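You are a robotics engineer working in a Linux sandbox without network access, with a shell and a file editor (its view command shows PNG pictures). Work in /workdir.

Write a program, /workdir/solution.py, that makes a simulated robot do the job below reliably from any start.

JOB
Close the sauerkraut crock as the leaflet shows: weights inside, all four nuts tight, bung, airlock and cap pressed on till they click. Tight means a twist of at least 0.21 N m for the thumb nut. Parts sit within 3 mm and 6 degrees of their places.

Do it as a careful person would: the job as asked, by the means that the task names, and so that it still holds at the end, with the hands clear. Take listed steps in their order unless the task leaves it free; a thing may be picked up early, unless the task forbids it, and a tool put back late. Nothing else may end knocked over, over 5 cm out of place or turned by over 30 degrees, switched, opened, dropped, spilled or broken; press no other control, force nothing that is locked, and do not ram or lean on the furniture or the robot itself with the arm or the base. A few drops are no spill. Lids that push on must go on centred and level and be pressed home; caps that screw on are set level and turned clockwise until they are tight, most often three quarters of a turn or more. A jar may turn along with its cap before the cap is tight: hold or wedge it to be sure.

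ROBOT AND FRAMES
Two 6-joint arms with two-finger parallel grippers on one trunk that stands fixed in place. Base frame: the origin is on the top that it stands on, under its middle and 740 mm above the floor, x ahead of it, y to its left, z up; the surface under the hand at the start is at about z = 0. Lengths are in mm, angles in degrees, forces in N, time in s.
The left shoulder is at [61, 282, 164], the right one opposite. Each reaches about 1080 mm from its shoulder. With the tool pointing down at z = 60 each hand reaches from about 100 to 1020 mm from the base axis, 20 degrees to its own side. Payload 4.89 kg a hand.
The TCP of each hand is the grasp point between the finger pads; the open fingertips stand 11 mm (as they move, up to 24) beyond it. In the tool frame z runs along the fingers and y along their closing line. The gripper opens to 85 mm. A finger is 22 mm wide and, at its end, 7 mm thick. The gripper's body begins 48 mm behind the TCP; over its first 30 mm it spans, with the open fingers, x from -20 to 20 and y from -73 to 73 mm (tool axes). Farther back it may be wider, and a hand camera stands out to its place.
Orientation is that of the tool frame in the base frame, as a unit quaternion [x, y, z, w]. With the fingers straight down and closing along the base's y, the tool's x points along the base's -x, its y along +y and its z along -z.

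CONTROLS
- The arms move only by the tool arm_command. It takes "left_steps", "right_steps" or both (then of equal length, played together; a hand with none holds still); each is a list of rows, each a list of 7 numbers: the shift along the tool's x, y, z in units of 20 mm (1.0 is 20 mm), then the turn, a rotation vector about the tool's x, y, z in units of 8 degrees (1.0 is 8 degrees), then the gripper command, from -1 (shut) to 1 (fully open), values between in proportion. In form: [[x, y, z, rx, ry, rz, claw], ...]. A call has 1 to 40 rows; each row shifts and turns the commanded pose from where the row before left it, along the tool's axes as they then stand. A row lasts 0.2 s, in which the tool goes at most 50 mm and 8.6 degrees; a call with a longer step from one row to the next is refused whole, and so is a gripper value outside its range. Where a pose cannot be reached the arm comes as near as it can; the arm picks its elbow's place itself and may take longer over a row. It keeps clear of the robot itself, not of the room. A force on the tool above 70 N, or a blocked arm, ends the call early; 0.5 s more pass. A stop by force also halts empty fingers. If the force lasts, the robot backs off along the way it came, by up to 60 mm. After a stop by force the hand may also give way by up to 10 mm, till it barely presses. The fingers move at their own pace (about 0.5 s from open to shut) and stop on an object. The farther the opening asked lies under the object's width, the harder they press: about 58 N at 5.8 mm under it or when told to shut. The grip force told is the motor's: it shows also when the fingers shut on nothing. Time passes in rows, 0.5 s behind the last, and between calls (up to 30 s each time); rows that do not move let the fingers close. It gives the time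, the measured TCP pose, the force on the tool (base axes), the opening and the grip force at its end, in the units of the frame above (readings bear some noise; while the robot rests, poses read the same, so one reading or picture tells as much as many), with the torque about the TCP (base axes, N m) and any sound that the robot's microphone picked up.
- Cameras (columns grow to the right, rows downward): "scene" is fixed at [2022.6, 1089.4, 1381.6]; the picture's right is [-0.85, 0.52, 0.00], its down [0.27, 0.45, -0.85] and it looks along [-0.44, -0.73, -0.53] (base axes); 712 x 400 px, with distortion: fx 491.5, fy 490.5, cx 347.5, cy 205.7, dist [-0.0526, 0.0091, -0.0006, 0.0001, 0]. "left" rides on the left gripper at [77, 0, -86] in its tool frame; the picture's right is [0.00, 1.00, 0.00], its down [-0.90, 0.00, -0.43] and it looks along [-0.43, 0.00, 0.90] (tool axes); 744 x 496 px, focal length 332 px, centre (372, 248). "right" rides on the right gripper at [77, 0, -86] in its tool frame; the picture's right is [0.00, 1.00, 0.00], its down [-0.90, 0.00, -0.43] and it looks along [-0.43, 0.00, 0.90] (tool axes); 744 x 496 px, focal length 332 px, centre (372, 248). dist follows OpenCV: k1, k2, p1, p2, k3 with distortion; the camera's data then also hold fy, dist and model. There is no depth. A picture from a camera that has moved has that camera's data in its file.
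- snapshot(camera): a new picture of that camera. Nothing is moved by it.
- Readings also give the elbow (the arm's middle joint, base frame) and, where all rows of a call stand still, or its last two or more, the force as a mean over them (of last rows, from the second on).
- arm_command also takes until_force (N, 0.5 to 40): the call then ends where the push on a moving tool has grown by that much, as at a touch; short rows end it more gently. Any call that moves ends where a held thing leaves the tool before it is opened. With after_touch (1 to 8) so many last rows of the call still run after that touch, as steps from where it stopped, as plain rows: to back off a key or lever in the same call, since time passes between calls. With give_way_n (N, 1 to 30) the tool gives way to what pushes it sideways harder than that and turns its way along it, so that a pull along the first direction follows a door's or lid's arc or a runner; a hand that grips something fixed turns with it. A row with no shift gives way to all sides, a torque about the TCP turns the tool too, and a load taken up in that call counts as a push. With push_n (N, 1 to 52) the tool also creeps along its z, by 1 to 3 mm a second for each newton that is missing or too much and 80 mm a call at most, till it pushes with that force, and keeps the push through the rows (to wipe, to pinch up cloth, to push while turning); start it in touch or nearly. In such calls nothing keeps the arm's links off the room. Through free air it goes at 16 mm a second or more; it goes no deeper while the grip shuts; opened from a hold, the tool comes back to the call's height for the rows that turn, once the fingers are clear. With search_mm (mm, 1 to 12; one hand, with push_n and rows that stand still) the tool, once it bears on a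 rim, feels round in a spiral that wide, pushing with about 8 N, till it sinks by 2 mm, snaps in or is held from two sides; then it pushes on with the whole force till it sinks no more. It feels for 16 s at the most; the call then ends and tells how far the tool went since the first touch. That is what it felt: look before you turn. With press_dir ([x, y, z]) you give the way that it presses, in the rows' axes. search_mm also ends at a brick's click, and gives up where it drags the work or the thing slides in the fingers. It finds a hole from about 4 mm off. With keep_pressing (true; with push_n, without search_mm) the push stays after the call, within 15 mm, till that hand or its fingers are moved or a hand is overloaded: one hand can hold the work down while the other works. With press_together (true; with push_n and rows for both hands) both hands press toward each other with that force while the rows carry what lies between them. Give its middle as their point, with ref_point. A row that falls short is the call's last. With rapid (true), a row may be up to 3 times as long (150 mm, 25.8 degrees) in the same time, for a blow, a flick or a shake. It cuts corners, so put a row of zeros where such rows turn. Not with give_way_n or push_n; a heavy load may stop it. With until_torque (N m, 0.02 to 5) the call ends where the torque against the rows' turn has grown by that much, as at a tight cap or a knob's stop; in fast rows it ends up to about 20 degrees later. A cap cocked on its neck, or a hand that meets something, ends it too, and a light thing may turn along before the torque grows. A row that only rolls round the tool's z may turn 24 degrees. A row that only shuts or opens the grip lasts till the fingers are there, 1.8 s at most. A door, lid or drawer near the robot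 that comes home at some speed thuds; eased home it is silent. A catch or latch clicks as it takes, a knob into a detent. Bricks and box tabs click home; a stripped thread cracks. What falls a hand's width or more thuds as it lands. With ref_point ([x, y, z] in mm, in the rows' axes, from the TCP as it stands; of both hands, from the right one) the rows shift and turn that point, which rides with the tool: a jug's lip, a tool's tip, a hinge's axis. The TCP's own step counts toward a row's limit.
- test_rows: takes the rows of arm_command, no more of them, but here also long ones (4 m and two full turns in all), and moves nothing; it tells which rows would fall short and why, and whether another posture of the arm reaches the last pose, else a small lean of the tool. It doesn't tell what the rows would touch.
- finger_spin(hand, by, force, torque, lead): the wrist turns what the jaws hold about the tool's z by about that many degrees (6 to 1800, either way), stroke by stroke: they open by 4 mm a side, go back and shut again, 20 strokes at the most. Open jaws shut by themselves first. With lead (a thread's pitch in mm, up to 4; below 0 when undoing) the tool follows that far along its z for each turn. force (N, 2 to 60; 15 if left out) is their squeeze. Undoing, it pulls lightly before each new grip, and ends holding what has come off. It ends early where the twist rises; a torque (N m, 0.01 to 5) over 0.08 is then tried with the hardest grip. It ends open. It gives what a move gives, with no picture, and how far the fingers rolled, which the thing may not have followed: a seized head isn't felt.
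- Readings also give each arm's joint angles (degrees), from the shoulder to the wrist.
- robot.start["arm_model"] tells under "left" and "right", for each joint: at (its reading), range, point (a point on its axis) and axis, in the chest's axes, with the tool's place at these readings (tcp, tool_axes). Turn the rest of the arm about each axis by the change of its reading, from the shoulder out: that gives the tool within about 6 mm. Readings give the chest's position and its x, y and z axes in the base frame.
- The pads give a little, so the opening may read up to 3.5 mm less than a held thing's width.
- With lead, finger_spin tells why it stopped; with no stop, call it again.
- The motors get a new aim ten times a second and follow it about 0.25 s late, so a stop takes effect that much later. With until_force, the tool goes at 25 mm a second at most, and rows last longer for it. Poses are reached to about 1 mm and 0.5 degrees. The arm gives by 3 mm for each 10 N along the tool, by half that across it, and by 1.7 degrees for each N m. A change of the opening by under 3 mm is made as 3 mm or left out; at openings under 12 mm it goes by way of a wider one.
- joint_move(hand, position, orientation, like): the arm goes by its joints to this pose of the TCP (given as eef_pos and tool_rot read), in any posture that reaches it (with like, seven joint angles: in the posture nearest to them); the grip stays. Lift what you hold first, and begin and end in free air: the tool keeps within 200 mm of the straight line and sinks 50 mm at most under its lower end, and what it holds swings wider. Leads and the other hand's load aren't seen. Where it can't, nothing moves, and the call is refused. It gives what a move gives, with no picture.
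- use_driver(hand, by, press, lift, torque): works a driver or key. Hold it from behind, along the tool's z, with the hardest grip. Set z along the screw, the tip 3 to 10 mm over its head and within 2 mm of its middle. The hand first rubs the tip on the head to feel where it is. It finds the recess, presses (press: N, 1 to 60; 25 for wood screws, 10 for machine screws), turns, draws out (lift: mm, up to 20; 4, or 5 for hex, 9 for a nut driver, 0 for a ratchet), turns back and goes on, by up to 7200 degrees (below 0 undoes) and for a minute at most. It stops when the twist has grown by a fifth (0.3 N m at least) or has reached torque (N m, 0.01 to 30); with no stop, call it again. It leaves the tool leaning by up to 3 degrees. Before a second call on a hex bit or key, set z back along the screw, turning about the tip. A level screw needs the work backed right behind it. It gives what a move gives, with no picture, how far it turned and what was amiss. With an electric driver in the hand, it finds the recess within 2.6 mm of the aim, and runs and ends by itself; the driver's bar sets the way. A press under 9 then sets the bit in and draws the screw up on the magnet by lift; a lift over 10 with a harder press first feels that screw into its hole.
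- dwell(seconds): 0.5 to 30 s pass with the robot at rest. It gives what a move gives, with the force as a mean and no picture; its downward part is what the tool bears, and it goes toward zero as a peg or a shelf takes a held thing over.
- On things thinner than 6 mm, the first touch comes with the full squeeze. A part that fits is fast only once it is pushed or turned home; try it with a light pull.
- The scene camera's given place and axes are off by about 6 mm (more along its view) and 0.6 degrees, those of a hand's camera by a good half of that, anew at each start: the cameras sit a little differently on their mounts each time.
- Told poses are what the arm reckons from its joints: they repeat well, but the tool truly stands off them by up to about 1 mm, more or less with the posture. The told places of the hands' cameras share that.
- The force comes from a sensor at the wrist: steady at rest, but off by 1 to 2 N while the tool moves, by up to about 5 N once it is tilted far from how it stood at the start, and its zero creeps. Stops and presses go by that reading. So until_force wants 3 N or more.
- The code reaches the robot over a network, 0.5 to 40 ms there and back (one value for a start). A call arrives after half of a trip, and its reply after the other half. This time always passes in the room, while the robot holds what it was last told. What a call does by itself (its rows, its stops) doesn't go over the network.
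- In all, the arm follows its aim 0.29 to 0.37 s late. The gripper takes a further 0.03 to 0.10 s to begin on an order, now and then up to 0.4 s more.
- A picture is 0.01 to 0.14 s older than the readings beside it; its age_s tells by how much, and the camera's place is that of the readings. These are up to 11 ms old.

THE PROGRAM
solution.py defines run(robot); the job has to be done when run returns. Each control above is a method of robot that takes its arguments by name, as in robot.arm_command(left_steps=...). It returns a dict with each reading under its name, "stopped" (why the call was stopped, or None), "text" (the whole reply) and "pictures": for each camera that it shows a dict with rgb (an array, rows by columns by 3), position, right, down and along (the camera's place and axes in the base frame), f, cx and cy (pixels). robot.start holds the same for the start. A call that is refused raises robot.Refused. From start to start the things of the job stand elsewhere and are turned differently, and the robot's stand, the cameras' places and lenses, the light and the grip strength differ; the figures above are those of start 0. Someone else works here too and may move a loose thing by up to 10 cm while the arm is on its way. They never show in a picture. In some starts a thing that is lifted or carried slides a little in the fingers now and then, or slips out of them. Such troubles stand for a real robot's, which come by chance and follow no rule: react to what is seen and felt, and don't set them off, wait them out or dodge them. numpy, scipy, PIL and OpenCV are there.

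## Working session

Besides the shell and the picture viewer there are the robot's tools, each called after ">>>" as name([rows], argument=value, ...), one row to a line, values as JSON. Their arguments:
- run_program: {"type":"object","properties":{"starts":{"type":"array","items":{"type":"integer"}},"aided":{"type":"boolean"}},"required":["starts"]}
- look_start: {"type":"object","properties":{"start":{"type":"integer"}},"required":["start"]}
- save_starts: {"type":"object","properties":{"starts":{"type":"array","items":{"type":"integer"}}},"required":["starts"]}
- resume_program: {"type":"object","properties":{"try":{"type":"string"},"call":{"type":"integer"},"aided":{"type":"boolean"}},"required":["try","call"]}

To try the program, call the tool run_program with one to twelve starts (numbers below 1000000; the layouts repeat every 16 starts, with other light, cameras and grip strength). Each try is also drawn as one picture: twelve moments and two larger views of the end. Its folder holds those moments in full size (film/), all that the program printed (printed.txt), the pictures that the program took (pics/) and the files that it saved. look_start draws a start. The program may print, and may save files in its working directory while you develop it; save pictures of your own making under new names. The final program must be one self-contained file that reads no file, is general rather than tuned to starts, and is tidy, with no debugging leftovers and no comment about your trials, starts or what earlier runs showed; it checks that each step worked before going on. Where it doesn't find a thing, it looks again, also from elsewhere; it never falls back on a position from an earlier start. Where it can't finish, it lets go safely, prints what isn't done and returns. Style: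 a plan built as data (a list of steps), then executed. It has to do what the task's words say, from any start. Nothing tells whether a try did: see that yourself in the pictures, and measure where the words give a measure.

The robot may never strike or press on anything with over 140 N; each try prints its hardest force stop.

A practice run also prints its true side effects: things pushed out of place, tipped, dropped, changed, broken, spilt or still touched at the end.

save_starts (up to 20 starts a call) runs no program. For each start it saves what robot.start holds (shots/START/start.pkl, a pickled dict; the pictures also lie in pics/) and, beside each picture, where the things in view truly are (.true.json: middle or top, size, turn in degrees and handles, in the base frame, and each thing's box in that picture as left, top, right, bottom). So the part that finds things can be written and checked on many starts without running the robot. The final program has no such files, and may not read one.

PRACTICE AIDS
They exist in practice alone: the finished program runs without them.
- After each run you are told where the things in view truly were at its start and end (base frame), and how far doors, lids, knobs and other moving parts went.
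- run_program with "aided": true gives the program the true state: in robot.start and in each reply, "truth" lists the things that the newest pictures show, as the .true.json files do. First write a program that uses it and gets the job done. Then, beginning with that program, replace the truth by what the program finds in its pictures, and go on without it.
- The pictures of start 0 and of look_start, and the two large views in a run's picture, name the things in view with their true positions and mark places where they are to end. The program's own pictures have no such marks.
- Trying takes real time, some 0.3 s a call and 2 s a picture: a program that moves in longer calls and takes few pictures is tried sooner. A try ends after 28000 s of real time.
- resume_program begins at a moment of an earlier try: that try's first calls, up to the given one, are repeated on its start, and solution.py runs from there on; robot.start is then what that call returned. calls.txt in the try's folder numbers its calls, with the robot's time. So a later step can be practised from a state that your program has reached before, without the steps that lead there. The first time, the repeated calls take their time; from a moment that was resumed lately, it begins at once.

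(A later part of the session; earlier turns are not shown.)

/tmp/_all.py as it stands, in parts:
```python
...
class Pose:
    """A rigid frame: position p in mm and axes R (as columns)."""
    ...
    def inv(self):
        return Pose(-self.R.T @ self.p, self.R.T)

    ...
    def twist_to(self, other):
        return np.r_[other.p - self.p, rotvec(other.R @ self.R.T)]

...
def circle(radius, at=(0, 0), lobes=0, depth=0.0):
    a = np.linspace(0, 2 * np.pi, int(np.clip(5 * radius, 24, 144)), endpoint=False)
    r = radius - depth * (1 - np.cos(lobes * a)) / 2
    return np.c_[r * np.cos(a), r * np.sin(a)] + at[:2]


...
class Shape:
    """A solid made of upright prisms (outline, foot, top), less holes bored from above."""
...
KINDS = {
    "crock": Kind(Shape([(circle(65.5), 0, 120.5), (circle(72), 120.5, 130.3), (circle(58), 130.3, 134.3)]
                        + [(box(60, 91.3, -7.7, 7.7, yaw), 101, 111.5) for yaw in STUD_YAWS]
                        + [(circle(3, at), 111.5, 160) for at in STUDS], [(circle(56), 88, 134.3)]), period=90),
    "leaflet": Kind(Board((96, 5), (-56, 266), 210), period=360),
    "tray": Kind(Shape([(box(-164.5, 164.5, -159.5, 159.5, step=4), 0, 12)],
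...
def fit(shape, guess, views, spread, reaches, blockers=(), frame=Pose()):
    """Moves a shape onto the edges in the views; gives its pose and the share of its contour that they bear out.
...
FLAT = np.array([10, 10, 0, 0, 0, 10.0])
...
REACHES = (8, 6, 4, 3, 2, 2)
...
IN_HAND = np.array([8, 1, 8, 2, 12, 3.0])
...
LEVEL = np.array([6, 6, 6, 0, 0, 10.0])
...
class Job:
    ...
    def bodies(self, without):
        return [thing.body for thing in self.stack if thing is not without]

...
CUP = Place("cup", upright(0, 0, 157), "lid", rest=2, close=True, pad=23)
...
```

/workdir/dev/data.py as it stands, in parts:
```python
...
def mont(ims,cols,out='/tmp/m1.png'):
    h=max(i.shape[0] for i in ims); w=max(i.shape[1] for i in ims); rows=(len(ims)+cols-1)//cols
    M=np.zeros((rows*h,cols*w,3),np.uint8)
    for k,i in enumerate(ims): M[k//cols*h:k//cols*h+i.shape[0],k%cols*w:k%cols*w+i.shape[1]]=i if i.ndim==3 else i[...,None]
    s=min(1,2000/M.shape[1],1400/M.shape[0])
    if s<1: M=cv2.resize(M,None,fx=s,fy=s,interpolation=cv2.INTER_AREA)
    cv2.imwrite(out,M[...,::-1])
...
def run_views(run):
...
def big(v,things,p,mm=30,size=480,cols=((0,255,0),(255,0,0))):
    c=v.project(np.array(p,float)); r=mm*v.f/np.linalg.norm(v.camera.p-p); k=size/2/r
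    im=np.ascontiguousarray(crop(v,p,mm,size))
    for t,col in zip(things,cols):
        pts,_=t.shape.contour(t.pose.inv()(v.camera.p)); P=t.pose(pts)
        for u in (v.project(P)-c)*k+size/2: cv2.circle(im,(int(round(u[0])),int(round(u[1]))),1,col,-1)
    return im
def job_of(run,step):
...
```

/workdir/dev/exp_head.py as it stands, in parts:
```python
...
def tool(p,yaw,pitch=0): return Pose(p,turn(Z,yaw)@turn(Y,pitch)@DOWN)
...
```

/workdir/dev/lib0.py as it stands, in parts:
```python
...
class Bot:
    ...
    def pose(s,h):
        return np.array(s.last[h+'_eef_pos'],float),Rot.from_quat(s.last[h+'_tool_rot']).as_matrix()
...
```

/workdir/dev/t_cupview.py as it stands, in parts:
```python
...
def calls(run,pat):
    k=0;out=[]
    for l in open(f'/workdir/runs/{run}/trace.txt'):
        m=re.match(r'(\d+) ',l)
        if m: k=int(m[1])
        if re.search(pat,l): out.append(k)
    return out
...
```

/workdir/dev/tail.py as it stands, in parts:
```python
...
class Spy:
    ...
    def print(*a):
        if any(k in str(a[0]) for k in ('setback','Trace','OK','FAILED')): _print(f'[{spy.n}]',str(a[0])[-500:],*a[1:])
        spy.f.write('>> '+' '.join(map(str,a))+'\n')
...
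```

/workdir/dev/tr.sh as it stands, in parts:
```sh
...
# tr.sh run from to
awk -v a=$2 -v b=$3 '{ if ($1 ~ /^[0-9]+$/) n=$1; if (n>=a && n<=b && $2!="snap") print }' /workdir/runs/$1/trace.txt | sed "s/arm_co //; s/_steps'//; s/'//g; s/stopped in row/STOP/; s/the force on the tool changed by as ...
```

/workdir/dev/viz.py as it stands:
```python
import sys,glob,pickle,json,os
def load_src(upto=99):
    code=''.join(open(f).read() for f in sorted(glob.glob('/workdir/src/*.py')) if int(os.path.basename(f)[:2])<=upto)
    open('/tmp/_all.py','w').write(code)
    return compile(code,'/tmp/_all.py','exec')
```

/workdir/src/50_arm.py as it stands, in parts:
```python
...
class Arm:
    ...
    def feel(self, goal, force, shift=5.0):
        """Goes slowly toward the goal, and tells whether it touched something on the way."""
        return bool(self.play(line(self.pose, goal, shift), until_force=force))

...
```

View /workdir/start0/pics/000_scene.png

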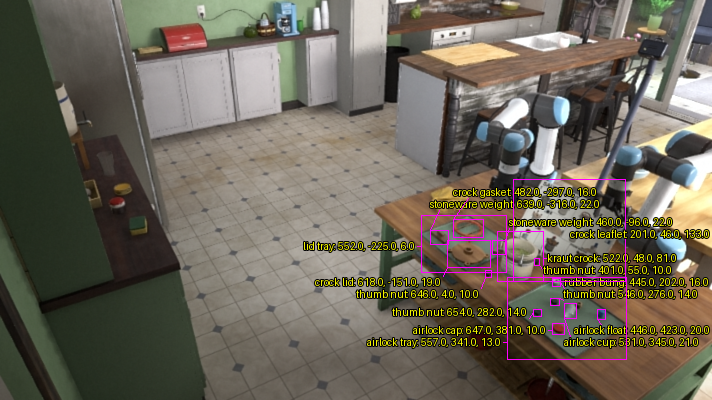

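```bash
cd /workdir; sed -n 688,905p runs/019_start5/trace.txt | grep -v " snap " | sed "s/arm_co //; s/_steps'//; s/'//g; s/stopped in row/STOP/; s/the force on the tool changed by as much as was asked.*/touch/; s/; the commanded pose.*//; s/until_force/uf/; s/ F=\[/ [/; s/, /,/g" | cut -c1-150 | grep -v "w=85" | head -120
```

```text
==== step 11 at call 424
>> press the airlock cup into the bung
>>   cost 11.6
>>   recognised (array([601.1,434.2, 21. ]),89.9999988962776,0.5128519402707281)
431 t=1437.1 {left: 1} p=[501.0,495.5,79.5] w=44.8 g=0.0 [-1.1,0.6,1.4] 
432 t=1441.4 {left: 18,uf: 5} p=[539.9,465.8,33.9] w=44.8 g=0.2 [-1.3,0.5,2.3] STOP 18 (left hand): touch
>>   setback: the fingers met something on their way to the cup
433 t=1442.3 {left: 1} p=[539.8,465.8,38.9] w=44.8 g=0.0 [-1.5,0.7,1.1] 
434 t=1447.3 {left: 22} p=[291.6,309.0,650.6] w=44.8 g=0.1 [-0.6,0.0,0.5] 
435 t=1450.0 {left: 10} p=[421.5,219.9,400.2] w=44.8 g=0.0 [0.7,1.3,-2.6] 
      T crock leaflet [225.0,59.0,133.0] yaw 79.0 tilt 0 z [0.0,265.0]
436 t=1451.0 {left: 1} p=[421.4,220.0,400.1] w=84.8 g=0.1 [0.6,1.2,-2.0] 
438 t=1453.7 {left: 10} p=[550.9,221.1,410.2] w=84.8 g=0.0 [0.3,0.9,-0.8] 
440 t=1456.8 {left: 12} p=[287.8,307.6,649.6] w=84.8 g=0.1 [-0.6,0.2,0.2] 
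446 t=1471.5 {left: 14} p=[321.2,63.9,266.9] w=84.8 g=0.1 [-0.9,0.7,1.2] 
448 t=1474.6 {left: 12} p=[400.4,122.2,242.8] w=84.8 g=0.0 [-0.6,0.4,0.1] 
450 t=1477.8 {left: 12} p=[482.4,189.0,266.1] w=84.8 g=0.1 [0.8,0.9,-0.4] 
452 t=1483.0 {left: 19} p=[292.8,311.4,650.9] w=84.8 g=0.0 [-0.7,0.1,-0.4] 
>>   cup: off by [ 323.4 -571.4 -166.1],tilt 61.1,turn 0.0 (0.49)
>>   cost 6.5
>>   recognised (array([ 834. ,-545.6,  17. ]),90.00000222421234,0.44191737906807904)
>>   cost 10.8
>>   recognised (array([ 735.5,-511.9,  17. ]),89.99999958371427,0.20460723268388772)
>>   setback: the cup is not where it was
469 t=1552.0 {left: 10} p=[420.1,219.2,399.5] w=84.8 g=0.0 [1.2,1.5,-2.0] 
471 t=1554.7 {left: 10} p=[450.2,220.5,410.7] w=84.8 g=0.1 [-0.1,0.1,-0.3] 
473 t=1557.4 {left: 10} p=[289.7,309.4,650.2] w=84.8 g=0.0 [-0.7,0.0,-0.5] 
479 t=1571.9 {left: 13} p=[336.1,141.6,266.2] w=84.8 g=0.1 [-1.0,0.6,0.8] 
481 t=1575.1 {left: 12} p=[435.1,134.7,242.7] w=84.8 g=0.0 [-0.4,0.8,0.2] 
483 t=1578.4 {left: 13} p=[539.4,132.7,266.3] w=84.8 g=0.0 [-0.2,1.2,-0.7] 
485 t=1584.8 {left: 24} p=[292.0,310.4,650.7] w=84.8 g=0.2 [-0.5,0.3,0.1] 
>>   cup: off by [-278.2  439.2 -199.6],tilt 107.4,turn 0.0 (0.53)
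>>   cost inf
>>   setback: the cup cannot be taken as it lies
494 t=1633.1 {left: 10} p=[418.9,219.3,399.4] w=84.8 g=0.1 [0.9,1.4,-2.2] 
496 t=1635.2 {left: 7} p=[499.9,290.6,411.3] w=84.8 g=0.0 [0.0,0.6,-1.1] 
498 t=1638.0 {left: 10} p=[289.3,310.2,649.9] w=84.8 g=0.0 [0.0,0.7,-0.6] 
504 t=1652.1 {left: 13} p=[320.3,103.5,266.7] w=84.8 g=0.1 [-0.9,0.8,1.0] 
506 t=1655.2 {left: 12} p=[414.6,131.6,242.5] w=84.8 g=0.1 [-0.7,0.5,0.2] 
508 t=1658.4 {left: 12} p=[514.7,166.7,265.9] w=84.8 g=0.0 [0.1,0.8,-0.8] 
510 t=1664.0 {left: 21} p=[291.3,308.4,651.5] w=84.8 g=0.0 [-0.2,0.4,-0.4] 
>>   cup: off by [ 124.3  368.1 -183.4],tilt 90.0,turn 0.0 (0.47)
>>   cost 12.3
518 t=1701.1 {left: 28} p=[494.7,482.3,217.6] w=84.8 g=0.1 [-2.0,0.5,2.3] 
520 t=1707.2 {left: 27,uf: 8} p=[495.0,480.7,82.8] w=84.8 g=0.0 [-1.8,0.1,2.4] 
>>   recognised (array([600.9,433.8, 21. ]),90.00000221075335,0.4497553619645076)
522 t=1709.0 {left: 1} p=[495.1,480.7,82.9] w=84.8 g=0.1 [-2.4,0.7,1.8] 
523 t=1710.0 {left: 1} p=[495.1,480.8,82.9] w=44.8 g=0.1 [-2.1,0.7,1.7] 
524 t=1714.3 {left: 18,uf: 5} p=[540.2,460.3,33.7] w=44.8 g=0.1 [-1.9,0.3,2.1] 
525 t=1715.9 {left: 1} p=[540.1,460.3,33.7] w=33.5 g=59.1 [-1.8,0.4,2.1] 
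>>   gripped [-1.1 -0.9 -0.  -0.  -0.  -0.6] (0.76) [-0.  -0.   0.1 -2.   0.6  0. ] (0.78)
>>   in hand [ 0.1  0.  -0.   0.   0.3  0.1] (0.77)
527 t=1717.5 {left: 4,uf: 20} p=[527.9,466.3,47.1] w=33.5 g=59.0 [-1.6,0.8,1.2] 
      T airlock cup [554.0,455.0,34.0] yaw -111.0 tilt 90 z [14.0,54.0]
528 t=1719.4 {left: 6} p=[496.0,481.0,82.9] w=33.5 g=58.4 [-1.2,0.3,1.2] 
      T airlock cup [522.0,469.0,69.0] yaw -111.0 tilt 90 z [50.0,89.0]
529 t=1727.3 {left: 36} p=[447.2,74.7,320.8] w=33.5 g=58.4 [-0.7,1.2,0.5] 
      T airlock cup [455.0,66.0,291.0] yaw 121.0 tilt 1 z [253.0,329.0]
531 t=1728.8 {left: 4} p=[425.4,94.9,255.9] w=33.5 g=58.7 [-0.7,0.4,1.0] 
      T airlock cup [434.0,86.0,226.0] yaw 121.0 tilt 1 z [188.0,264.0]
>>   in hand [ 0.   0.1 -0.  -0.  -0.   0.2] (0.74)
>>   track lid [ 0.8 -2.2 -0.3] (0.45)
533 t=1729.9 {left: 1} p=[428.1,92.0,255.8] w=33.5 g=58.2 [-1.0,1.4,0.9] 
      T airlock cup [436.0,83.0,226.0] yaw 120.0 tilt 1 z [188.0,264.0]
534 t=1731.8 {left: 8,uf: 4} p=[427.9,92.4,242.9] w=33.5 g=57.8 [-0.8,1.2,0.8] STOP 7 (left hand): touch
      T airlock cup [435.0,83.0,213.0] yaw 120.0 tilt 1 z [175.0,251.0]
535 t=1744.8 {left: 8,push_n: 10,search_mm: 3} p=[424.4,93.6,225.4] w=33.2 g=57.8 [0.7,0.9,1.4] the left tool went since the first touch: [-2.5,0.8,-0
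      T airlock cup [433.0,84.0,196.0] yaw 119.0 tilt 1 z [158.0,234.0]
>>   touch at 0.8
536 t=1745.8 {left: 1} p=[424.2,93.6,225.1] w=44.0 g=0.0 [-0.8,1.0,0.9] 
537 t=1747.7 {left: 6} p=[424.3,93.6,295.3] w=44.0 g=0.0 [-0.8,1.0,1.0] 
538 t=1750.8 {left: 12} p=[424.8,84.0,288.4] w=44.0 g=0.0 [-0.6,0.7,0.7] 
539 t=1752.4 {left: 1} p=[425.0,84.2,288.4] w=84.8 g=0.1 [0.0,1.1,0.8] 
541 t=1756.2 {left: 15} p=[438.0,93.4,287.9] w=84.8 g=0.1 [-0.2,0.9,-0.2] 
>>   track lid [-1.5  0.9  0.4] (0.51)
>>   cup: off by [-0.1 -0.3  2.5],tilt 0.0,turn 0.0 (0.48)
543 t=1759.7 {left: 12} p=[435.1,83.9,302.1] w=84.8 g=0.1 [-0.1,1.0,-0.3] 
545 t=1760.6 {left: 1,uf: 8} p=[433.7,83.4,302.9] w=84.8 g=0.0 [-0.3,1.1,-0.2] 
>>   track lid [-0.6  0.5  0.2] (0.53)
547 t=1761.6 {left: 1} p=[433.7,83.4,302.9] w=84.8 g=0.1 [-0.2,0.2,-0.1] 
548 t=1762.9 {left: 1} p=[433.4,83.4,302.1] w=22.7 g=0.0 [-0.3,0.4,0.1] 
549 t=1766.9 {left: 18,uf: 4} p=[433.9,83.1,257.9] w=22.7 g=0.1 [-0.4,0.3,1.0] STOP 18 (left hand): touch
550 t=1769.2 {left: 8,push_n: 20} p=[433.9,83.1,256.5] w=22.7 g=2.0 [-0.6,1.3,18.9] heard: snap
551 t=1770.6 {left: 4} p=[433.0,84.6,318.8] w=22.7 g=0.0 [-0.2,0.7,0.2] 
552 t=1772.3 {left: 5} p=[423.2,86.9,285.7] w=22.7 g=0.0 [-0.2,0.0,0.3] 
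>>   track lid [ 0.6 -0.6 -0.3] (0.50)
>>   cup: off by [-0.1 -0.1  3. ],tilt 0.0,turn 0.0 (0.49)
>>   it clicked home
==== step 12 at call 556
>> put the float in the cup
>>   cost 1.0
>>   recognised (array([419.8,454. ,  4. ]),9.769429516920465e-08,0.8298872454883813)
562 t=1796.3 {left: 1} p=[418.7,454.2,121.8] w=32.1 g=0.0 [0.1,0.6,0.1] 
563 t=1800.6 {left: 18,uf: 5} p=[419.1,454.1,51.3] w=32.1 g=0.0 [-0.5,0.7,0.4] 
564 t=1801.6 {left: 1} p=[419.1,454.2,51.4] w=21.6 g=58.7 [-0.4,0.8,0.6] 
>>   gripped [ 0.2  0.9 -0.  -0.   0.  -0.6] (0.77) [  0.2   0.   -0.7  -0.3   0.5 -13.2] (0.79)
>>   in hand [-0.3 -0.1  0.9 -0.   0.7  0.1] (0.79)
566 t=1803.2 {left: 4,uf: 20} p=[419.7,454.0,71.2] w=21.6 g=59.0 [-0.2,0.3,-0.3] 
      T airlock float [419.0,454.0,39.0] yaw 117.0 tilt 0 z [24.0,55.0]
567 t=1804.8 {left: 5} p=[419.7,454.0,121.3] w=21.6 g=58.8 [-0.2,0.8,-0.1] 
      T airlock float [420.0,454.0,89.0] yaw 117.0 tilt 0 z [74.0,105.0]
568 t=1809.4 {left: 19} p=[466.6,71.1,332.5] w=21.6 g=59.6 [0.3,0.9,0.0] 
      T airlock float [467.0,72.0,300.0] yaw 79.0 tilt 0 z [285.0,316.0]
570 t=1810.7 {left: 3} p=[433.9,84.0,293.3] w=21.6 g=58.9 [0.2,0.6,0.5] 
      T airlock float [435.0,85.0,261.0] yaw 78.0 tilt 0 z [246.0,277.0]
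>>   in hand [-1.  -0.1  1.8 -0.3  1.3  0.2] (0.76)
>>   track cup [-0.3  0.1  0.9] (0.41)
572 t=1811.7 {left: 1} p=[430.3,84.1,292.8] w=21.6 g=58.7 [0.0,0.7,-0.4] 
      T airlock float [431.0,84.0,261.0] yaw 79.0 tilt 1 z [245.0,277.0]
573 t=1814.3 {left: 10,uf: 4} p=[429.9,84.5,266.0] w=21.6 g=59.0 [-0.6,0.6,0.7] 
      T airlock float [431.0,85.0,234.0] yaw 79.0 tilt 1 z [218.0,250.0]
574 t=1816.3 {left: 7,uf: 4} p=[430.1,84.3,256.9] w=21.6 g=58.8 [-0.3,0.1,1.6] STOP 7 (left hand): touch
      T airlock float [431.0,85.0,225.0] yaw 79.0 tilt 1 z [209.0,241.0]
>>   touch at -1.2
575 t=1817.4 {left: 1} p=[430.1,84.3,256.8] w=32.4 g=0.1 [-0.4,0.3,0.5] 
      T airlock float [431.0,84.0,211.0] yaw 81.0 tilt 0 z [195.0,226.0]
576 t=1819.2 {left: 6} p=[429.0,83.8,327.1] w=32.4 g=0.2 [-0.1,0.1,0.0] 
577 t=1820.5 {left: 3} p=[423.1,86.1,295.6] w=32.4 g=0.0 [-0.1,0.3,0.2] 
578 t=1821.7 {left: 1} p=[423.1,86.1,295.6] w=84.8 g=0.1 [0.0,0.2,0.5] 
580 t=1825.5 {left: 15} p=[436.1,93.9,295.5] w=84.8 g=0.1 [-0.1,0.9,-0.2] 
```

```bash
cd /workdir; for r in 0 9 13 5; do echo == $r; grep -E "====|gripped|in hand|off by|touch at" runs/019_start$r/trace.txt | awk '/step 10/{f=1} f' | cut -c1-120; done
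```

```text
== 0
==== step 10 at call 474
>>   gripped [-0.3 -0.7 -0.  -0.   0.   0.3] (0.48) [ 1.4 -1.2 -1.9 -0.4 -1.  -2.7] (0.57)
>>   in hand [-2.   0.3  2.4  0.1 -0.8  0. ] (0.57)
>>   in hand [-0.6  0.1  1.7  0.1  1.1  0. ] (0.54)
>>   touch at -3.0
>>   bung: off by [ 0.3  0.3 -0.8], tilt 0.0, turn 0.0 (0.76)
>>   bung: off by [-0.   0.1  0.6], tilt 0.0, turn 0.0 (0.77)
==== step 11 at call 514
>>   gripped [ 0.4 -0.7 -0.  -0.   0.   0.4] (0.54) [-0.   0.1 -0.5 -1.6 -0.7 -0.2] (0.58)
>>   in hand [-0.2  0.1  0.2  0.1  0.1  0.1] (0.57)
>>   in hand [-0.   0.  -0.  -0.1  0.   0. ] (0.58)
>>   touch at -0.4
>>   cup: off by [-0.2 -0.6  1.1], tilt 0.0, turn 0.0 (0.52)
>>   cup: off by [-0.  -0.2  2.2], tilt 0.0, turn 0.0 (0.53)
==== step 12 at call 554
>>   gripped [ 0.3 -0.7 -0.  -0.  -0.   2.1] (0.73) [ 1.   0.3 -1.9  0.3  0.2 -9.9] (0.80)
>>   in hand [-1.1 -0.1  2.   0.1  0.2  0. ] (0.86)
>>   in hand [-0.5 -0.1  0.9 -0.4  1.7  0.1] (0.76)
>>   touch at -0.9
>>   float: off by [-1.9  0.8 -0.9], tilt 0.0, turn 0.0 (0.65)
==== step 13 at call 579
>>   gripped [-0.1 -0.4 -0.   0.   0.   0.1] (0.75) [ 0.6 -0.6 -0.7 -0.1 -0.4 -3.4] (0.79)
>>   in hand [-0.6 -0.   0.8 -0.1 -0.4  0.1] (0.79)
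>>   in hand [ 0.4  0.1 -0.7  0.   1.7 -0.1] (0.71)
>>   touch at 1.3
>>   cap: off by [ 0.2  0.  -0. ], tilt 0.0, turn 0.0 (0.71)
>>   cap: off by [ 0.1 -0.2 -0. ], tilt 0.0, turn 0.0 (0.73)
== 9
==== step 10 at call 469
>>   bung: off by [ -25.8  232.  -156.5], tilt 0.0, turn 0.0 (0.70)
>>   gripped [ 0.8  0.5 -0.   0.   0.   0.2] (0.62) [ 0.1  1.7 -1.6  1.1 -0.4  1.5] (0.68)
>>   in hand [-1.9 -0.   1.9  0.1 -1.2 -0. ] (0.68)
>>   in hand [-0.1 -0.1  0.5  0.1  0.4 -0. ] (0.65)
>>   touch at -3.1
>>   bung: off by [ 0.2  0.2 -0.7], tilt 0.0, turn 0.0 (0.80)
>>   bung: off by [-0.1 -0.1  0.9], tilt 0.0, turn 0.0 (0.82)
==== step 11 at call 547
>>   cup: off by [ 126.1  398.4 -183.4], tilt 90.0, turn 0.0 (0.53)
>>   gripped [ 0.   1.  -0.  -0.  -0.   0.1] (0.60) [ 0.2 -0.1  0.2  0.8 -2.2  0.3] (0.65)
>>   in hand [ 0.3 -0.1  0.1  0.2  1.  -0.2] (0.65)
>>   in hand [ 0.1 -0.1 -0.   0.2 -0.1 -0. ] (0.64)
>>   touch at 0.3
>>   cup: off by [-0.  -0.3  1.7], tilt 0.0, turn 0.0 (0.56)
>>   cup: off by [ 0.  -0.1  2.5], tilt 0.0, turn 0.0 (0.55)
==== step 12 at call 614
>>   float: off by [  27.1  272.3 -191. ], tilt 0.0, turn 0.0 (0.71)
>>   gripped [ 0.7 -0.1 -0.  -0.  -0.   0.6] (0.78) [ 0.4 -0.1 -0.4 -0.2 -0.2  0.6] (0.81)
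>>   in hand [-0.8 -0.   1.7  0.1  2.1  0.1] (0.77)
>>   in hand [-0.3 -0.1  0.4 -0.2 -0.3  0.1] (0.77)
>>   touch at -0.2
>>   float: off by [-0.7 -0.1 -0.1], tilt 0.0, turn 0.0 (0.75)
==== step 13 at call 673
>>   cap: off by [ 178.3  395.7 -220.5], tilt 0.0, turn 0.0 (0.76)
>>   gripped [ 0.3  0.1 -0.  -0.   0.   0.1] (0.82) [-0.1 -0.   0.  -0.9  0.3 -0.6] (0.86)
>>   in hand [0.  0.  0.  0.4 0.6 0.1] (0.84)
>>   in hand [ 0.3  0.1 -1.  -0.2  1.6  0.1] (0.72)
>>   touch at 0.4
>>   cap: off by [ 0.2 -0.1  0.9], tilt 0.0, turn 0.0 (0.80)
>>   cap: off by [-0.1  0.   0.9], tilt 0.0, turn 0.0 (0.82)
== 13
==== step 10 at call 409
>>   gripped [ 0.5  2.  -0.   0.  -0.   0.3] (0.51) [ 1.6 -2.  -2.1 -2.9 -0.6 -3.2] (0.58)
>>   in hand [-3.2 -0.6  3.8 -0.4 -1.3  0. ] (0.59)
>>   in hand [ 0.6 -0.3  0.1 -0.2  1.5  0. ] (0.56)
>>   touch at -1.5
>>   bung: off by [ 0.3  0.1 -0.7], tilt 0.0, turn 0.0 (0.79)
>>   bung: off by [0. 0. 1.], tilt 0.0, turn 0.0 (0.81)
==== step 11 at call 450
>>   gripped [ 2.7 -0.6 -0.  -0.  -0.  -0. ] (0.48) [ 0.3 -0.2  0.7  4.5 -2.6 -0.1] (0.49)
>>   in hand [ 3.3 -0.3 -4.3 -0.1  0.9 -0.5] (0.39)
>>   in hand [-2.5  0.1  4.4  0.1 -0.1  0.8] (0.54)
>>   touch at -7.2
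>>   cup: off by [  35.   323.8 -183.4], tilt 90.0, turn 0.0 (0.49)
>>   gripped [ 2.7 -0.2 -0.   0.  -0.  -0. ] (0.50) [-0.4 -0.2  0.7  3.6 -1.7 -0.3] (0.50)
>>   in hand [ 0.1 -0.2 -0.6 -0.1 -0.1  0.2] (0.49)
>>   in hand [ 1.  -0.3  0.5 -0.1  1.2  0.3] (0.54)
>>   touch at -2.7
>>   cup: off by [-0.2 -0.3  1.5], tilt 0.0, turn 0.0 (0.52)
>>   cup: off by [ 0.1 -0.2  2.4], tilt 0.0, turn 0.0 (0.54)
==== step 12 at call 541
>>   gripped [ 0.5 -0.3 -0.   0.  -0.   0.6] (0.62) [ 0.8  0.1 -1.6 -1.1  0.5 -2. ] (0.70)
>>   in hand [-1.   0.   2.   0.6  0.8  0. ] (0.70)
>>   in hand [-0.5 -0.1  0.8 -0.2  0.9  0.1] (0.75)
>>   touch at -0.1
>>   float: off by [-0.1  1.2 -0.3], tilt 2.8, turn 0.0 (0.74)
==== step 13 at call 566
>>   gripped [ 0.   0.  -0.  -0.   0.  -0.3] (0.75) [-0.1 -0.1  0.  -1.7  0.6 -0.8] (0.84)
>>   in hand [ 0.2 -0.   0.   0.6  1.3 -0. ] (0.83)
>>   in hand [-0.   0.   0.  -0.2  1.1  0.1] (0.71)
>>   touch at 0.1
>>   cap: off by [-0.4 -0.2 -0. ], tilt 0.0, turn 0.0 (0.73)
>>   cap: off by [-0.1  0.1  0.1], tilt 0.0, turn 0.0 (0.73)
== 5
==== step 10 at call 381
>>   gripped [ 0.  -1.3 -0.  -0.  -0.  -0.1] (0.59) [ 1.4  0.1 -1.5  0.1  1.7  0.3] (0.76)
>>   in hand [-0.7  0.1  2.  -0.   1.8 -0.1] (0.76)
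>>   in hand [-0.3  0.   0.3  0.  -0.4  0. ] (0.78)
>>   touch at -1.6
>>   bung: off by [-0.  -0.2 -0.8], tilt 0.0, turn 0.0 (0.81)
>>   bung: off by [ 0.1 -0.   0.4], tilt 0.0, turn 0.0 (0.82)
==== step 11 at call 424
>>   cup: off by [ 323.4 -571.4 -166.1], tilt 61.1, turn 0.0 (0.49)
>>   cup: off by [-278.2  439.2 -199.6], tilt 107.4, turn 0.0 (0.53)
>>   cup: off by [ 124.3  368.1 -183.4], tilt 90.0, turn 0.0 (0.47)
>>   gripped [-1.1 -0.9 -0.  -0.  -0.  -0.6] (0.76) [-0.  -0.   0.1 -2.   0.6  0. ] (0.78)
>>   in hand [ 0.1  0.  -0.   0.   0.3  0.1] (0.77)
>>   in hand [ 0.   0.1 -0.  -0.  -0.   0.2] (0.74)
>>   touch at 0.8
>>   cup: off by [-0.1 -0.3  2.5], tilt 0.0, turn 0.0 (0.48)
>>   cup: off by [-0.1 -0.1  3. ], tilt 0.0, turn 0.0 (0.49)
==== step 12 at call 556
>>   gripped [ 0.2  0.9 -0.  -0.   0.  -0.6] (0.77) [  0.2   0.   -0.7  -0.3   0.5 -13.2] (0.79)
>>   in hand [-0.3 -0.1  0.9 -0.   0.7  0.1] (0.79)
>>   in hand [-1.  -0.1  1.8 -0.3  1.3  0.2] (0.76)
>>   touch at -1.2
>>   float: off by [-3.   0.6  0.8], tilt 0.0, turn 0.0 (0.72)
>>   float: off by [ 1.  15.1 -5.5], tilt 90.0, turn 0.0 (0.30)
```

```bash
cd /workdir; export OMP_NUM_THREADS=1; python3 - <<'E'
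import pickle,numpy as np,json,glob
s=pickle.load(open('shots/0/start.pkl','rb'))
m=s['arm_model']['left']
for k in m: print(k,m[k])
print(s['left_joint angles'])
for n in range(16):
    T=json.load(open(glob.glob(f'shots/{n}/pics/*scene.true.json')[0]))
    T=T if isinstance(T,list) else T.get('things')
    print(n,[(t['name'].split()[-1],[int(v) for v in t['centre'][:2]],t.get('yaw')) for t in T if any(k in t['name'] for k in('leaflet','kraut','cup','cap'))])
E
```

```text
at [-0.6, -24.12, 0.0, 106.76, 82.6, 90.01, -0.64]
range [[-170.0, 170.0], [-95.0, 112.0], [0.0, 0.0], [2.0, 164.0], [-66.0, 273.0], [-170.0, 170.0], [-175.0, 175.0]]
point [[60.0, 420.0, 0.0], [61.4, 282.0, 0.0], [61.4, 282.0, 0.0], [-113.6, 411.2, 387.9], [275.1, 415.2, 438.2], [276.4, 288.2, 438.2], [376.4, 289.3, 338.1]]
axis [[0.0, 0.0, -1.0], [-0.0104, 0.9999, 0.0], [0.0, 0.0, 0.0], [-0.0104, 0.9999, 0.0], [0.0104, -0.9999, 0.0], [0.9999, 0.0104, -0.0006], [0.0006, -0.0001, 1.0]]
slides [False, False, False, False, False, False, False]
tcp [376.3, 289.3, 196.1]
tool_axes [[-1.0, 0.0008, 0.0006], [0.0008, 1.0, 0.0001], [-0.0006, 0.0001, -1.0]]
[-0.6, -24.1, 0.0, 106.8, 82.6, 90.0, -0.6]
0 [('crock', [522, 48], 89.0), ('cup', [531, 345], -153.0), ('cap', [647, 381], 90.0), ('leaflet', [201, 46], 96.0)]
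1 [('crock', [600, 63], 62.0), ('cup', [401, 425], -106.0), ('cap', [641, 395], 89.0), ('leaflet', [200, -53], 102.0)]
2 [('crock', [510, 16], 9.0), ('cup', [466, 376], -37.0), ('cap', [665, 343], 88.0), ('leaflet', [208, -69], 99.0)]
3 [('crock', [533, -10], 95.0), ('cup', [427, 267], -135.0), ('cap', [633, 294], 90.0)]
4 [('crock', [511, -37], -2.0), ('cup', [549, 278], 106.0), ('cap', [640, 295], 90.0), ('leaflet', [194, -66], 101.0)]
5 [('crock', [439, 87], 2.0), ('cup', [567, 452], -49.0), ('cap', [649, 416], 88.0), ('leaflet', [182, 44], 90.0)]
6 [('crock', [521, 0], 87.0), ('cup', [436, 257], -23.0), ('cap', [639, 336], 90.0), ('leaflet', [184, 22], 87.0)]
7 [('crock', [565, 174], 91.0), ('cup', [413, 422], 132.0), ('cap', [641, 484], 89.0), ('leaflet', [182, 40], 83.0)]
8 [('crock', [525, -43], 79.0), ('cup', [467, 337], 44.0), ('cap', [640, 295], 90.0)]
9 [('crock', [422, 87], 94.0), ('cup', [536, 466], -88.0), ('cap', [640, 395], 90.0), ('leaflet', [201, 101], 96.0)]
10 [('crock', [446, -52], -168.0), ('cup', [498, 341], 47.0), ('cap', [640, 295], 90.0), ('leaflet', [214, -18], 94.0)]
11 [('crock', [561, 119], 27.0), ('cup', [494, 512], 168.0), ('cap', [640, 445], 90.0)]
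12 [('crock', [567, 60], 30.0), ('cup', [444, 381], -165.0), ('cap', [640, 395], 90.0), ('leaflet', [171, 55], 87.0)]
13 [('crock', [496, 33], 93.0), ('cup', [534, 361], -24.0), ('cap', [632, 347], 76.0), ('leaflet', [203, 7], 85.0)]
14 [('crock', [515, -35], -110.0), ('cup', [511, 313], 94.0), ('cap', [640, 295], 90.0), ('leaflet', [188, 14], 81.0)]
15 [('crock', [471, -36], 61.0), ('cup', [459, 353], -27.0), ('cap', [640, 295], 90.0), ('leaflet', [204, 45], 87.0)]
```

```bash
cd /workdir; export OMP_NUM_THREADS=1; cp -r src src_v2; cat > dev/t_slide.py <<'E'
import os
exec(open('/workdir/dev/data.py').read())
for run in sys.argv[1:]:
    V=run_views(run); ks=sorted(V); out=[]
    for a,b in zip(ks,ks[1:]):
        if V[a].held and V[b].held and b-a==2:
            for n in (a,b):
                v=V[n](); t=v.held; r=[]
                for spread,re_ in ((np.zeros(6),(2,)),(np.array([0,0,10,0,0,0.]),(12,*REACHES)),(IN_HAND,(12,*REACHES))):
                    fr=v.tool if spread is IN_HAND else Pose()
                    p,sc=fit(t.shape,t.pose,[v],spread,re_,frame=fr); r.append((p,sc))
                d=(v.tool.inv()@t.pose).twist_to(v.tool.inv()@r[2][0])
                if n==b: print(run[4:],n,t.kind,f'{s0:.2f} {r[0][1]:.2f} | z {r[1][0].p[2]-t.pose.p[2]:.1f} {r[1][1]:.2f} | {d[[0,2,4]]} {r[2][1]:.2f}')
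                s0=r[0][1]
E
python3 dev/t_slide.py 019_start0 019_start13 019_start9; ls runs | tail -12
```

```text
start0 38 weight 0.43 0.41 | z -3.5 0.59 | [-0.2  4.2 -1.2] 0.65
start0 63 weight 0.49 0.56 | z -0.1 0.56 | [-0.2  0.6 -1.1] 0.66
start0 88 gasket 0.56 0.57 | z 1.0 0.65 | [-0.1 -0.5 -0.1] 0.71
start0 113 lid 0.56 0.54 | z 0.4 0.56 | [ 0.1 -0.1  0.4] 0.57
start0 138 nut 0.74 0.75 | z -0.1 0.75 | [ 0.4 -0.5 -0.1] 0.78
start0 205 nut 0.64 0.69 | z 0.1 0.70 | [-0.6  0.5  1. ] 0.65
start0 280 nut 0.74 0.75 | z -0.2 0.77 | [-0.3  0.7  0.6] 0.73
start0 347 nut 0.67 0.66 | z -0.3 0.73 | [-0.8  1.3 -0.1] 0.79
start0 489 bung 0.42 0.41 | z -0.1 0.41 | [-2.2  3.4  0.2] 0.53
start0 529 cup 0.58 0.56 | z 0.0 0.56 | [-0.2  0.2  0.1] 0.58
start0 569 float 0.66 0.61 | z -0.4 0.63 | [-1.5  2.8  1.8] 0.76
start0 594 cap 0.68 0.68 | z -0.2 0.73 | [-0.2  0.2  1.3] 0.71
start13 38 weight 0.59 0.58 | z -0.4 0.59 | [ 0.4 -0.3  0.1] 0.61
start13 63 weight 0.61 0.65 | z -0.6 0.70 | [ 0.3  0.  -0.4] 0.68
start13 88 gasket 0.59 0.58 | z 1.5 0.63 | [ 0.  -0.9  0.2] 0.74
start13 113 lid 0.51 0.52 | z 0.5 0.55 | [ 0.1 -0.   0.4] 0.57
start13 139 nut 0.76 0.77 | z -0.0 0.77 | [0.5 0.2 3.2] 0.73
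start13 206 nut 0.78 0.73 | z -0.1 0.73 | [ 0.6 -0.4  0.8] 0.75
start13 244 nut 0.70 0.70 | z -0.4 0.77 | [0.7 0.5 3.9] 0.74
start13 282 nut 0.70 0.72 | z 0.1 0.72 | [-0.2  1.1  5.3] 0.67
start13 424 bung 0.44 0.47 | z 0.3 0.48 | [-1.5  1.9  0.1] 0.55
start13 465 cup 0.53 0.51 | z 0.0 0.51 | [0.7 0.1 0.8] 0.54
start13 516 cup 0.49 0.48 | z -0.0 0.48 | [ 1.1 -0.   1.1] 0.54
start13 556 float 0.62 0.64 | z -0.3 0.65 | [-1.4  2.7  1.6] 0.75
start13 581 cap 0.63 0.63 | z -0.4 0.69 | [ 0.1 -0.   2.4] 0.71
start9 39 weight 0.61 0.67 | z -0.5 0.70 | [ 0.5 -0.5  1. ] 0.69
start9 65 weight 0.62 0.67 | z 0.2 0.67 | [ 0.  -0.1 -0.7] 0.73
start9 90 gasket 0.55 0.54 | z 1.1 0.66 | [-0.1 -0.7  0.1] 0.72
start9 115 lid 0.54 0.51 | z 0.5 0.55 | [ 0.2 -0.6  0.1] 0.56
start9 140 nut 0.26 0.27 | z 2.1 0.77 | [ 0.9 -2.8  1.4] 0.79
start9 207 nut 0.64 0.65 | z -0.0 0.65 | [-0.2 -0.  -0.8] 0.68
start9 275 nut 0.67 0.68 | z -0.8 0.71 | [1.8 0.6 5.3] 0.85
start9 342 nut 0.59 0.57 | z 0.1 0.58 | [ 0.9 -1.3  0.6] 0.64
start9 520 bung 0.54 0.54 | z 0.0 0.54 | [-1.8  2.1 -0.8] 0.64
start9 588 cup 0.57 0.58 | z -0.1 0.59 | [ 0.3 -0.   0.9] 0.64
start9 663 float 0.74 0.73 | z -0.2 0.74 | [-1.   2.   1.7] 0.78
start9 724 cap 0.69 0.70 | z 0.3 0.76 | [ 0.4 -0.9  2.1] 0.72
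017_start0
017_start13
017_start2
017_start9
018_start0
018_start13
018_start2
018_start9
019_start0
019_start13
019_start5
019_start9
```

```bash
cd /workdir; export OMP_NUM_THREADS=1; cat dev/t_cupview.py | head -30; grep -n "snap" runs/019_start5/trace.txt | awk -F: '{print $2}' | awk '$1>424 && $1<600' | tr '\n' ' '
```

```text
from data import *
import re
def truth_at(run,name,n):
    last=None;k=0
    for l in open(f'/workdir/runs/{run}/trace.txt'):
        m=re.match(r'(\d+) ',l)
        if m: k=int(m[1])
        if k>n: break
        if l.startswith('      T '+name): last=l
    return last
def calls(run,pat):
    k=0;out=[]
    for l in open(f'/workdir/runs/{run}/trace.txt'):
        m=re.match(r'(\d+) ',l)
        if m: k=int(m[1])
        if re.search(pat,l): out.append(k)
    return out
if __name__=='__main__':
  ims=[]
  for run in ('019_start0','019_start5'):
    R=run_views(run); job=job_of(run,12); cup=job.fitted[CUP]
    n=calls(run,'cup: off by \[ ?-?\d\.')[-1]
    for k in (n-2 if n-2 in R else n-3,n): ims.append(big(R[k](),[cup],cup.middle,55,480))
    ns=[k for k in R if R[k].held=='cup']
    for k in (ns[0]-1 if ns[0]-1 in R else max(j for j in R if j<ns[0]),ns[-1]):
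        v=R[k](); t=v.held or R[ns[0]]().held; ims.append(big(v,[v.held] if v.held else [],(v.held.middle if v.held else v.tool(Z*5)),55,480))
  R=run_views('019_start5'); job=job_of('019_start5',12); cup=job.fitted[CUP]
  for k in (569,571,579,581):
    k=max(j for j in R if j<=k); ims.append(big(R[k](),[cup],cup.pose(70*Z),45,480))
  mont(ims,4)
427 snap left 429 snap left 437 snap left 439 snap left 442 snap right 444 snap right 447 snap left 449 snap left 451 snap left 454 snap right 456 snap right 458 snap right 460 snap right 462 snap right 464 snap right 466 snap right 470 snap left 472 snap left 475 snap right 477 snap right 480 snap left 482 snap left 484 snap left 487 snap right 489 snap right 491 snap right 495 snap left 497 snap left 500 snap right 502 snap right 505 snap left 507 snap left 509 snap left 512 snap right 514 snap right 516 snap right 519 snap left 521 snap left 526 snap left 530 snap left 532 snap left 540 snap left 542 snap left 544 snap left 546 snap left 550 t=1769.2 arm_co {'left_steps' 554 snap left 556 snap left 558 snap left 560 snap left 565 snap left 569 snap left 571 snap left 579 snap left 581 snap left 585 snap left 587 snap left 590 snap right 592 snap right 595 snap left 597 snap left 599 snap left 
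```

```bash
cd /workdir/dev; export OMP_NUM_THREADS=1; cat > t_cv2.py <<'E'
from data import *
ims=[]
R=run_views('019_start5'); job=job_of('019_start5',12); cup=job.fitted[CUP]
for k in (554,556): ims.append(big(R[k](),[cup],cup.middle,50,400))
for k in (571,581): ims.append(big(R[k](),[],cup.pose(70*Z),40,400))
c=job_of('019_start5',11); t=[t for t in c.others if t.kind=='cup'][0]; print(t.pose.p)
p=np.array([565,450,21.])
for k in (521,519,507,497): ims.append(big(R[k](),[],p,55,400))
mont(ims,4)
E
python3 t_cv2.py
```

```text
[601.5 436.2  21. ]
```

View /tmp/m1.png

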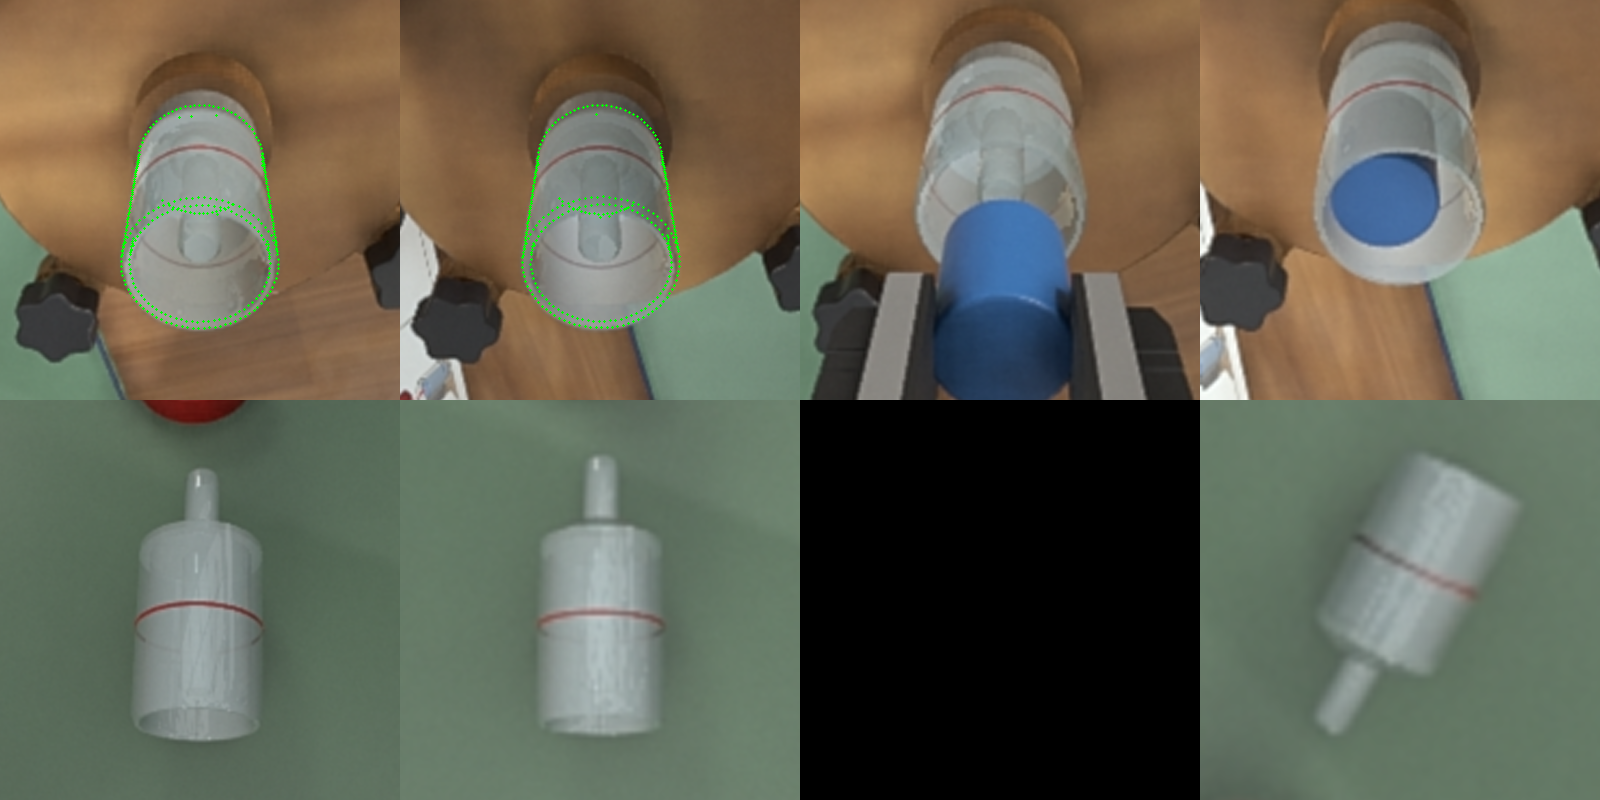

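```bash
cd /workdir/dev; export OMP_NUM_THREADS=1; cat > t_cupfit.py <<'E'
from data import *
from t_cupview import calls
cases=[]
for run in ('019_start0','019_start5','019_start13','019_start9'):
    R=run_views(run); job=job_of(run,12); cup=job.fitted[CUP]
    n=calls(run,'cup: off by \[ ?-?\d\.')[-1]
    ks=[k for k in R if k<=n][-2:]
    cases.append(('seat',cup.pose,[R[k]() for k in ks],job.bodies(cup)))
    h=[k for k in R if R[k].held=='cup'][-1]; ks=[k for k in R if k<h and not R[k].held][-3:]
    v=R[ks[-1]](); P=v.tool@(R[h]().tool.inv()@R[h]().held.pose)
    cases.append(('lie',P,[R[k]() for k in ks[:2]],[]))
    cases.append(('grip',P,[v],[]))
def shape(p):
    return Shape([(circle(p[0]),p[9],p[1]),(circle(p[2]),p[1],p[3]),(circle(p[4]),p[3],p[5]),(circle(p[4]),p[6],p[7])],[(circle(p[8]),26,p[7])])
def ev(sh,show=False):
    out=[]
    for tag,P,V,B in cases:
        pose,sc=fit(sh,P,V,FLAT,(4,3,2,2),B); out.append(sc)
        if show: print(tag,P.twist_to(pose)[:3],round(sc,2),end=' | ')
    return np.mean(out)
print(ev(KINDS['cup'].shape,True))
p=np.array([4.5,21,13,24.5,17,48.5,49.5,76,15.2,0.]); best=ev(shape(p)); print(best)
for step in (1.0,0.5,0.25):
    for i in (5,6,7,3,1,2,4,8,0,9):
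        for sg in (1,-1):
            while True:
                q=p.copy(); q[i]+=sg*step*(2 if i in(1,2) else 0.5 if i in (0,4,8) else 1)
                if q[5]>=q[6] or q[1]>=q[3]: break
                s=ev(shape(q))
                if s>best+0.0005: p,best=q,s
                else: break
    print(list(p),best,flush=True)
ev(shape(p),True)
E
time python3 t_cupfit.py
```

```text
seat [-0.  -0.1 -0. ] 0.51 | lie [-0.4  0.7 -0. ] 0.6 | grip [ 0. -0. -0.] 0.54 | seat [-0.2 -0.1  0. ] 0.47 | lie [ 1.1  0.8 -0. ] 0.45 | grip [-0. -0. -0.] 0.76 | seat [ 0.1 -0.3 -0. ] 0.52 | lie [-2.6  0.1 -0. ] 0.51 | grip [ 0.  0. -0.] 0.5 | seat [ 0.1 -0.2  0. ] 0.53 | lie [-0.1 -1.  -0. ] 0.67 | grip [-0. -0. -0.] 0.6 | 0.5537880742569126
0.4890274944694024
[np.float64(4.5), np.float64(23.0), np.float64(15.0), np.float64(24.5), np.float64(17.0), np.float64(48.5), np.float64(50.5), np.float64(74.0), np.float64(14.7), np.float64(0.0)] 0.5769506625561653
[np.float64(4.75), np.float64(24.0), np.float64(14.0), np.float64(24.5), np.float64(16.75), np.float64(48.5), np.float64(49.0), np.float64(74.5), np.float64(14.7), np.float64(0.5)] 0.6226569757394269
[np.float64(4.75), np.float64(24.0), np.float64(14.0), np.float64(24.5), np.float64(16.75), np.float64(48.75), np.float64(49.0), np.float64(74.75), np.float64(14.7), np.float64(0.5)] 0.6321491763772157
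seat [-0.2 -0.  -0. ] 0.57 | lie [-0.5  0.8 -0. ] 0.7 | grip [-0.4  0.3 -0. ] 0.73 | seat [-0.2 -0.1  0. ] 0.49 | lie [ 1.3  0.7 -0. ] 0.51 | grip [ 0.2 -0.1 -0. ] 0.86 | seat [ 0.2 -0.3  0. ] 0.56 | lie [-2.5 -0.2  0. ] 0.59 | grip [-0.3 -0.4  0. ] 0.5 | seat [0. 0. 0.] 0.61 | lie [ 0. -1. -0.] 0.75 | grip [ 0.2 -0.1 -0. ] 0.71 | /workdir/dev/t_cupfit.py:6: SyntaxWarning: invalid escape sequence '\['
  n=calls(run,'cup: off by \[ ?-?\d\.')[-1]
/workdir/dev/t_cupview.py:22: SyntaxWarning: invalid escape sequence '\['
  n=calls(run,'cup: off by \[ ?-?\d\.')[-1]

real	0m25.748s
user	0m25.439s
sys	0m0.182s
```

```bash
cd /workdir/dev; export OMP_NUM_THREADS=1; sed -i 's/^p=np.array.*/p=np.array([4.5,23.5,14,24.5,16.75,49,49.2,76,14.7,0.]); best=ev(shape(p)); print(best)/; s/for i in (5,6,7,3,1,2,4,8,0,9)/for i in (4,8,5,6,3,1,2,0)/; s/print(list(p)/print(p.tolist()/' t_cupfit.py; cat >> t_cupfit.py <<'E'
print()
for sh in (shape(p),shape([4.75,24,14,24.5,16.75,48.75,49,74.75,14.7,0.5])):
  for tag,P,V,B in cases:
    if tag=='seat':
        pose,sc=fit(sh,P,V,LEVEL,REACHES,B); print(P.twist_to(pose)[:3],round(sc,2),end=' | ')
  print()
E
python3 -W ignore t_cupfit.py | tail -5
```

```text
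[4.75, 23.5, 13.0, 26.5, 16.75, 49.0, 50.2, 76.0, 14.7, 0.0] 0.5896571364205908
[4.75, 23.5, 13.5, 26.25, 16.75, 49.0, 50.45, 76.0, 14.7, 0.0] 0.5991079742712669
seat [-0.1 -0.1 -0. ] 0.56 | lie [-1.9  0.1  0. ] 0.66 | grip [-0.4  0.3  0. ] 0.48 | seat [-0.3 -0.1 -0. ] 0.54 | lie [ 2.5  0.1 -0. ] 0.51 | grip [ 1.4 -0.6  0. ] 0.77 | seat [ 0.1 -0.1 -0. ] 0.58 | lie [-0.7 -0.7  0. ] 0.56 | grip [1.3 0.2 0. ] 0.5 | seat [-0.  0. -0.] 0.63 | lie [ 1.1 -2.1 -0. ] 0.72 | grip [ 1.2 -1.2  0. ] 0.68 | 
[-0.1 -0.1 -1. ] 0.58 | [-0.2 -0.1 -0.4] 0.54 | [ 0.2 -0.2 -1. ] 0.6 | [ 0.  -0.  -0.9] 0.65 | 
[-0.1  0.   2.2] 0.58 | [-0.4 -0.1  2.6] 0.51 | [ 0.2 -0.2  1.3] 0.59 | [0.  0.  2.2] 0.63 | 
```

```bash
cd /workdir/dev; export OMP_NUM_THREADS=1; python3 - <<'E'
s=open('t_cupfit.py').read().split("print(ev(KINDS")[0]
s+='''
for top,ring,b in ((76,(49,49.6),24.5),(76,(49.3,50),25),(75.5,(49,49.6),24.5),(75.5,(49.2,49.2),24.7),(76,(49.5,49.5),25)):
    sh=Shape([(circle(4.75),0,b),(circle(16.75),b,ring[0]),(circle(16.75),ring[1],top)],[(circle(14.7),26,top)])
    print(top,ring,b,[round(fit(sh,P,V,FLAT,(4,3,2,2),B)[1],2) for tag,P,V,B in cases],round(ev(sh),3),[round(P.twist_to(fit(sh,P,V,LEVEL,REACHES,B)[0])[2],1).item() for tag,P,V,B in cases if tag=='seat'])
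'''
open('t_cupfit2.py','w').write(s)
E
python3 -W ignore t_cupfit2.py
```

```text
76 (49, 49.6) 24.5 [0.53, 0.58, 0.55, 0.49, 0.48, 0.71, 0.53, 0.57, 0.49, 0.56, 0.67, 0.48] 0.554 [1.4, 2.4, 1.5, 1.8]
76 (49.3, 50) 25 [0.53, 0.62, 0.56, 0.48, 0.49, 0.74, 0.56, 0.57, 0.49, 0.57, 0.69, 0.56] 0.572 [1.3, 2.2, 1.2, 1.6]
75.5 (49, 49.6) 24.5 [0.55, 0.65, 0.55, 0.5, 0.49, 0.72, 0.55, 0.58, 0.49, 0.59, 0.71, 0.57] 0.579 [1.7, 2.6, 1.5, 2.0]
75.5 (49.2, 49.2) 24.7 [0.55, 0.66, 0.64, 0.51, 0.49, 0.72, 0.54, 0.58, 0.49, 0.6, 0.71, 0.62] 0.593 [1.7, 2.6, 1.6, 2.0]
76 (49.5, 49.5) 25 [0.53, 0.62, 0.64, 0.48, 0.48, 0.66, 0.54, 0.58, 0.49, 0.56, 0.69, 0.58] 0.572 [1.3, 2.3, 1.3, 1.6]
```

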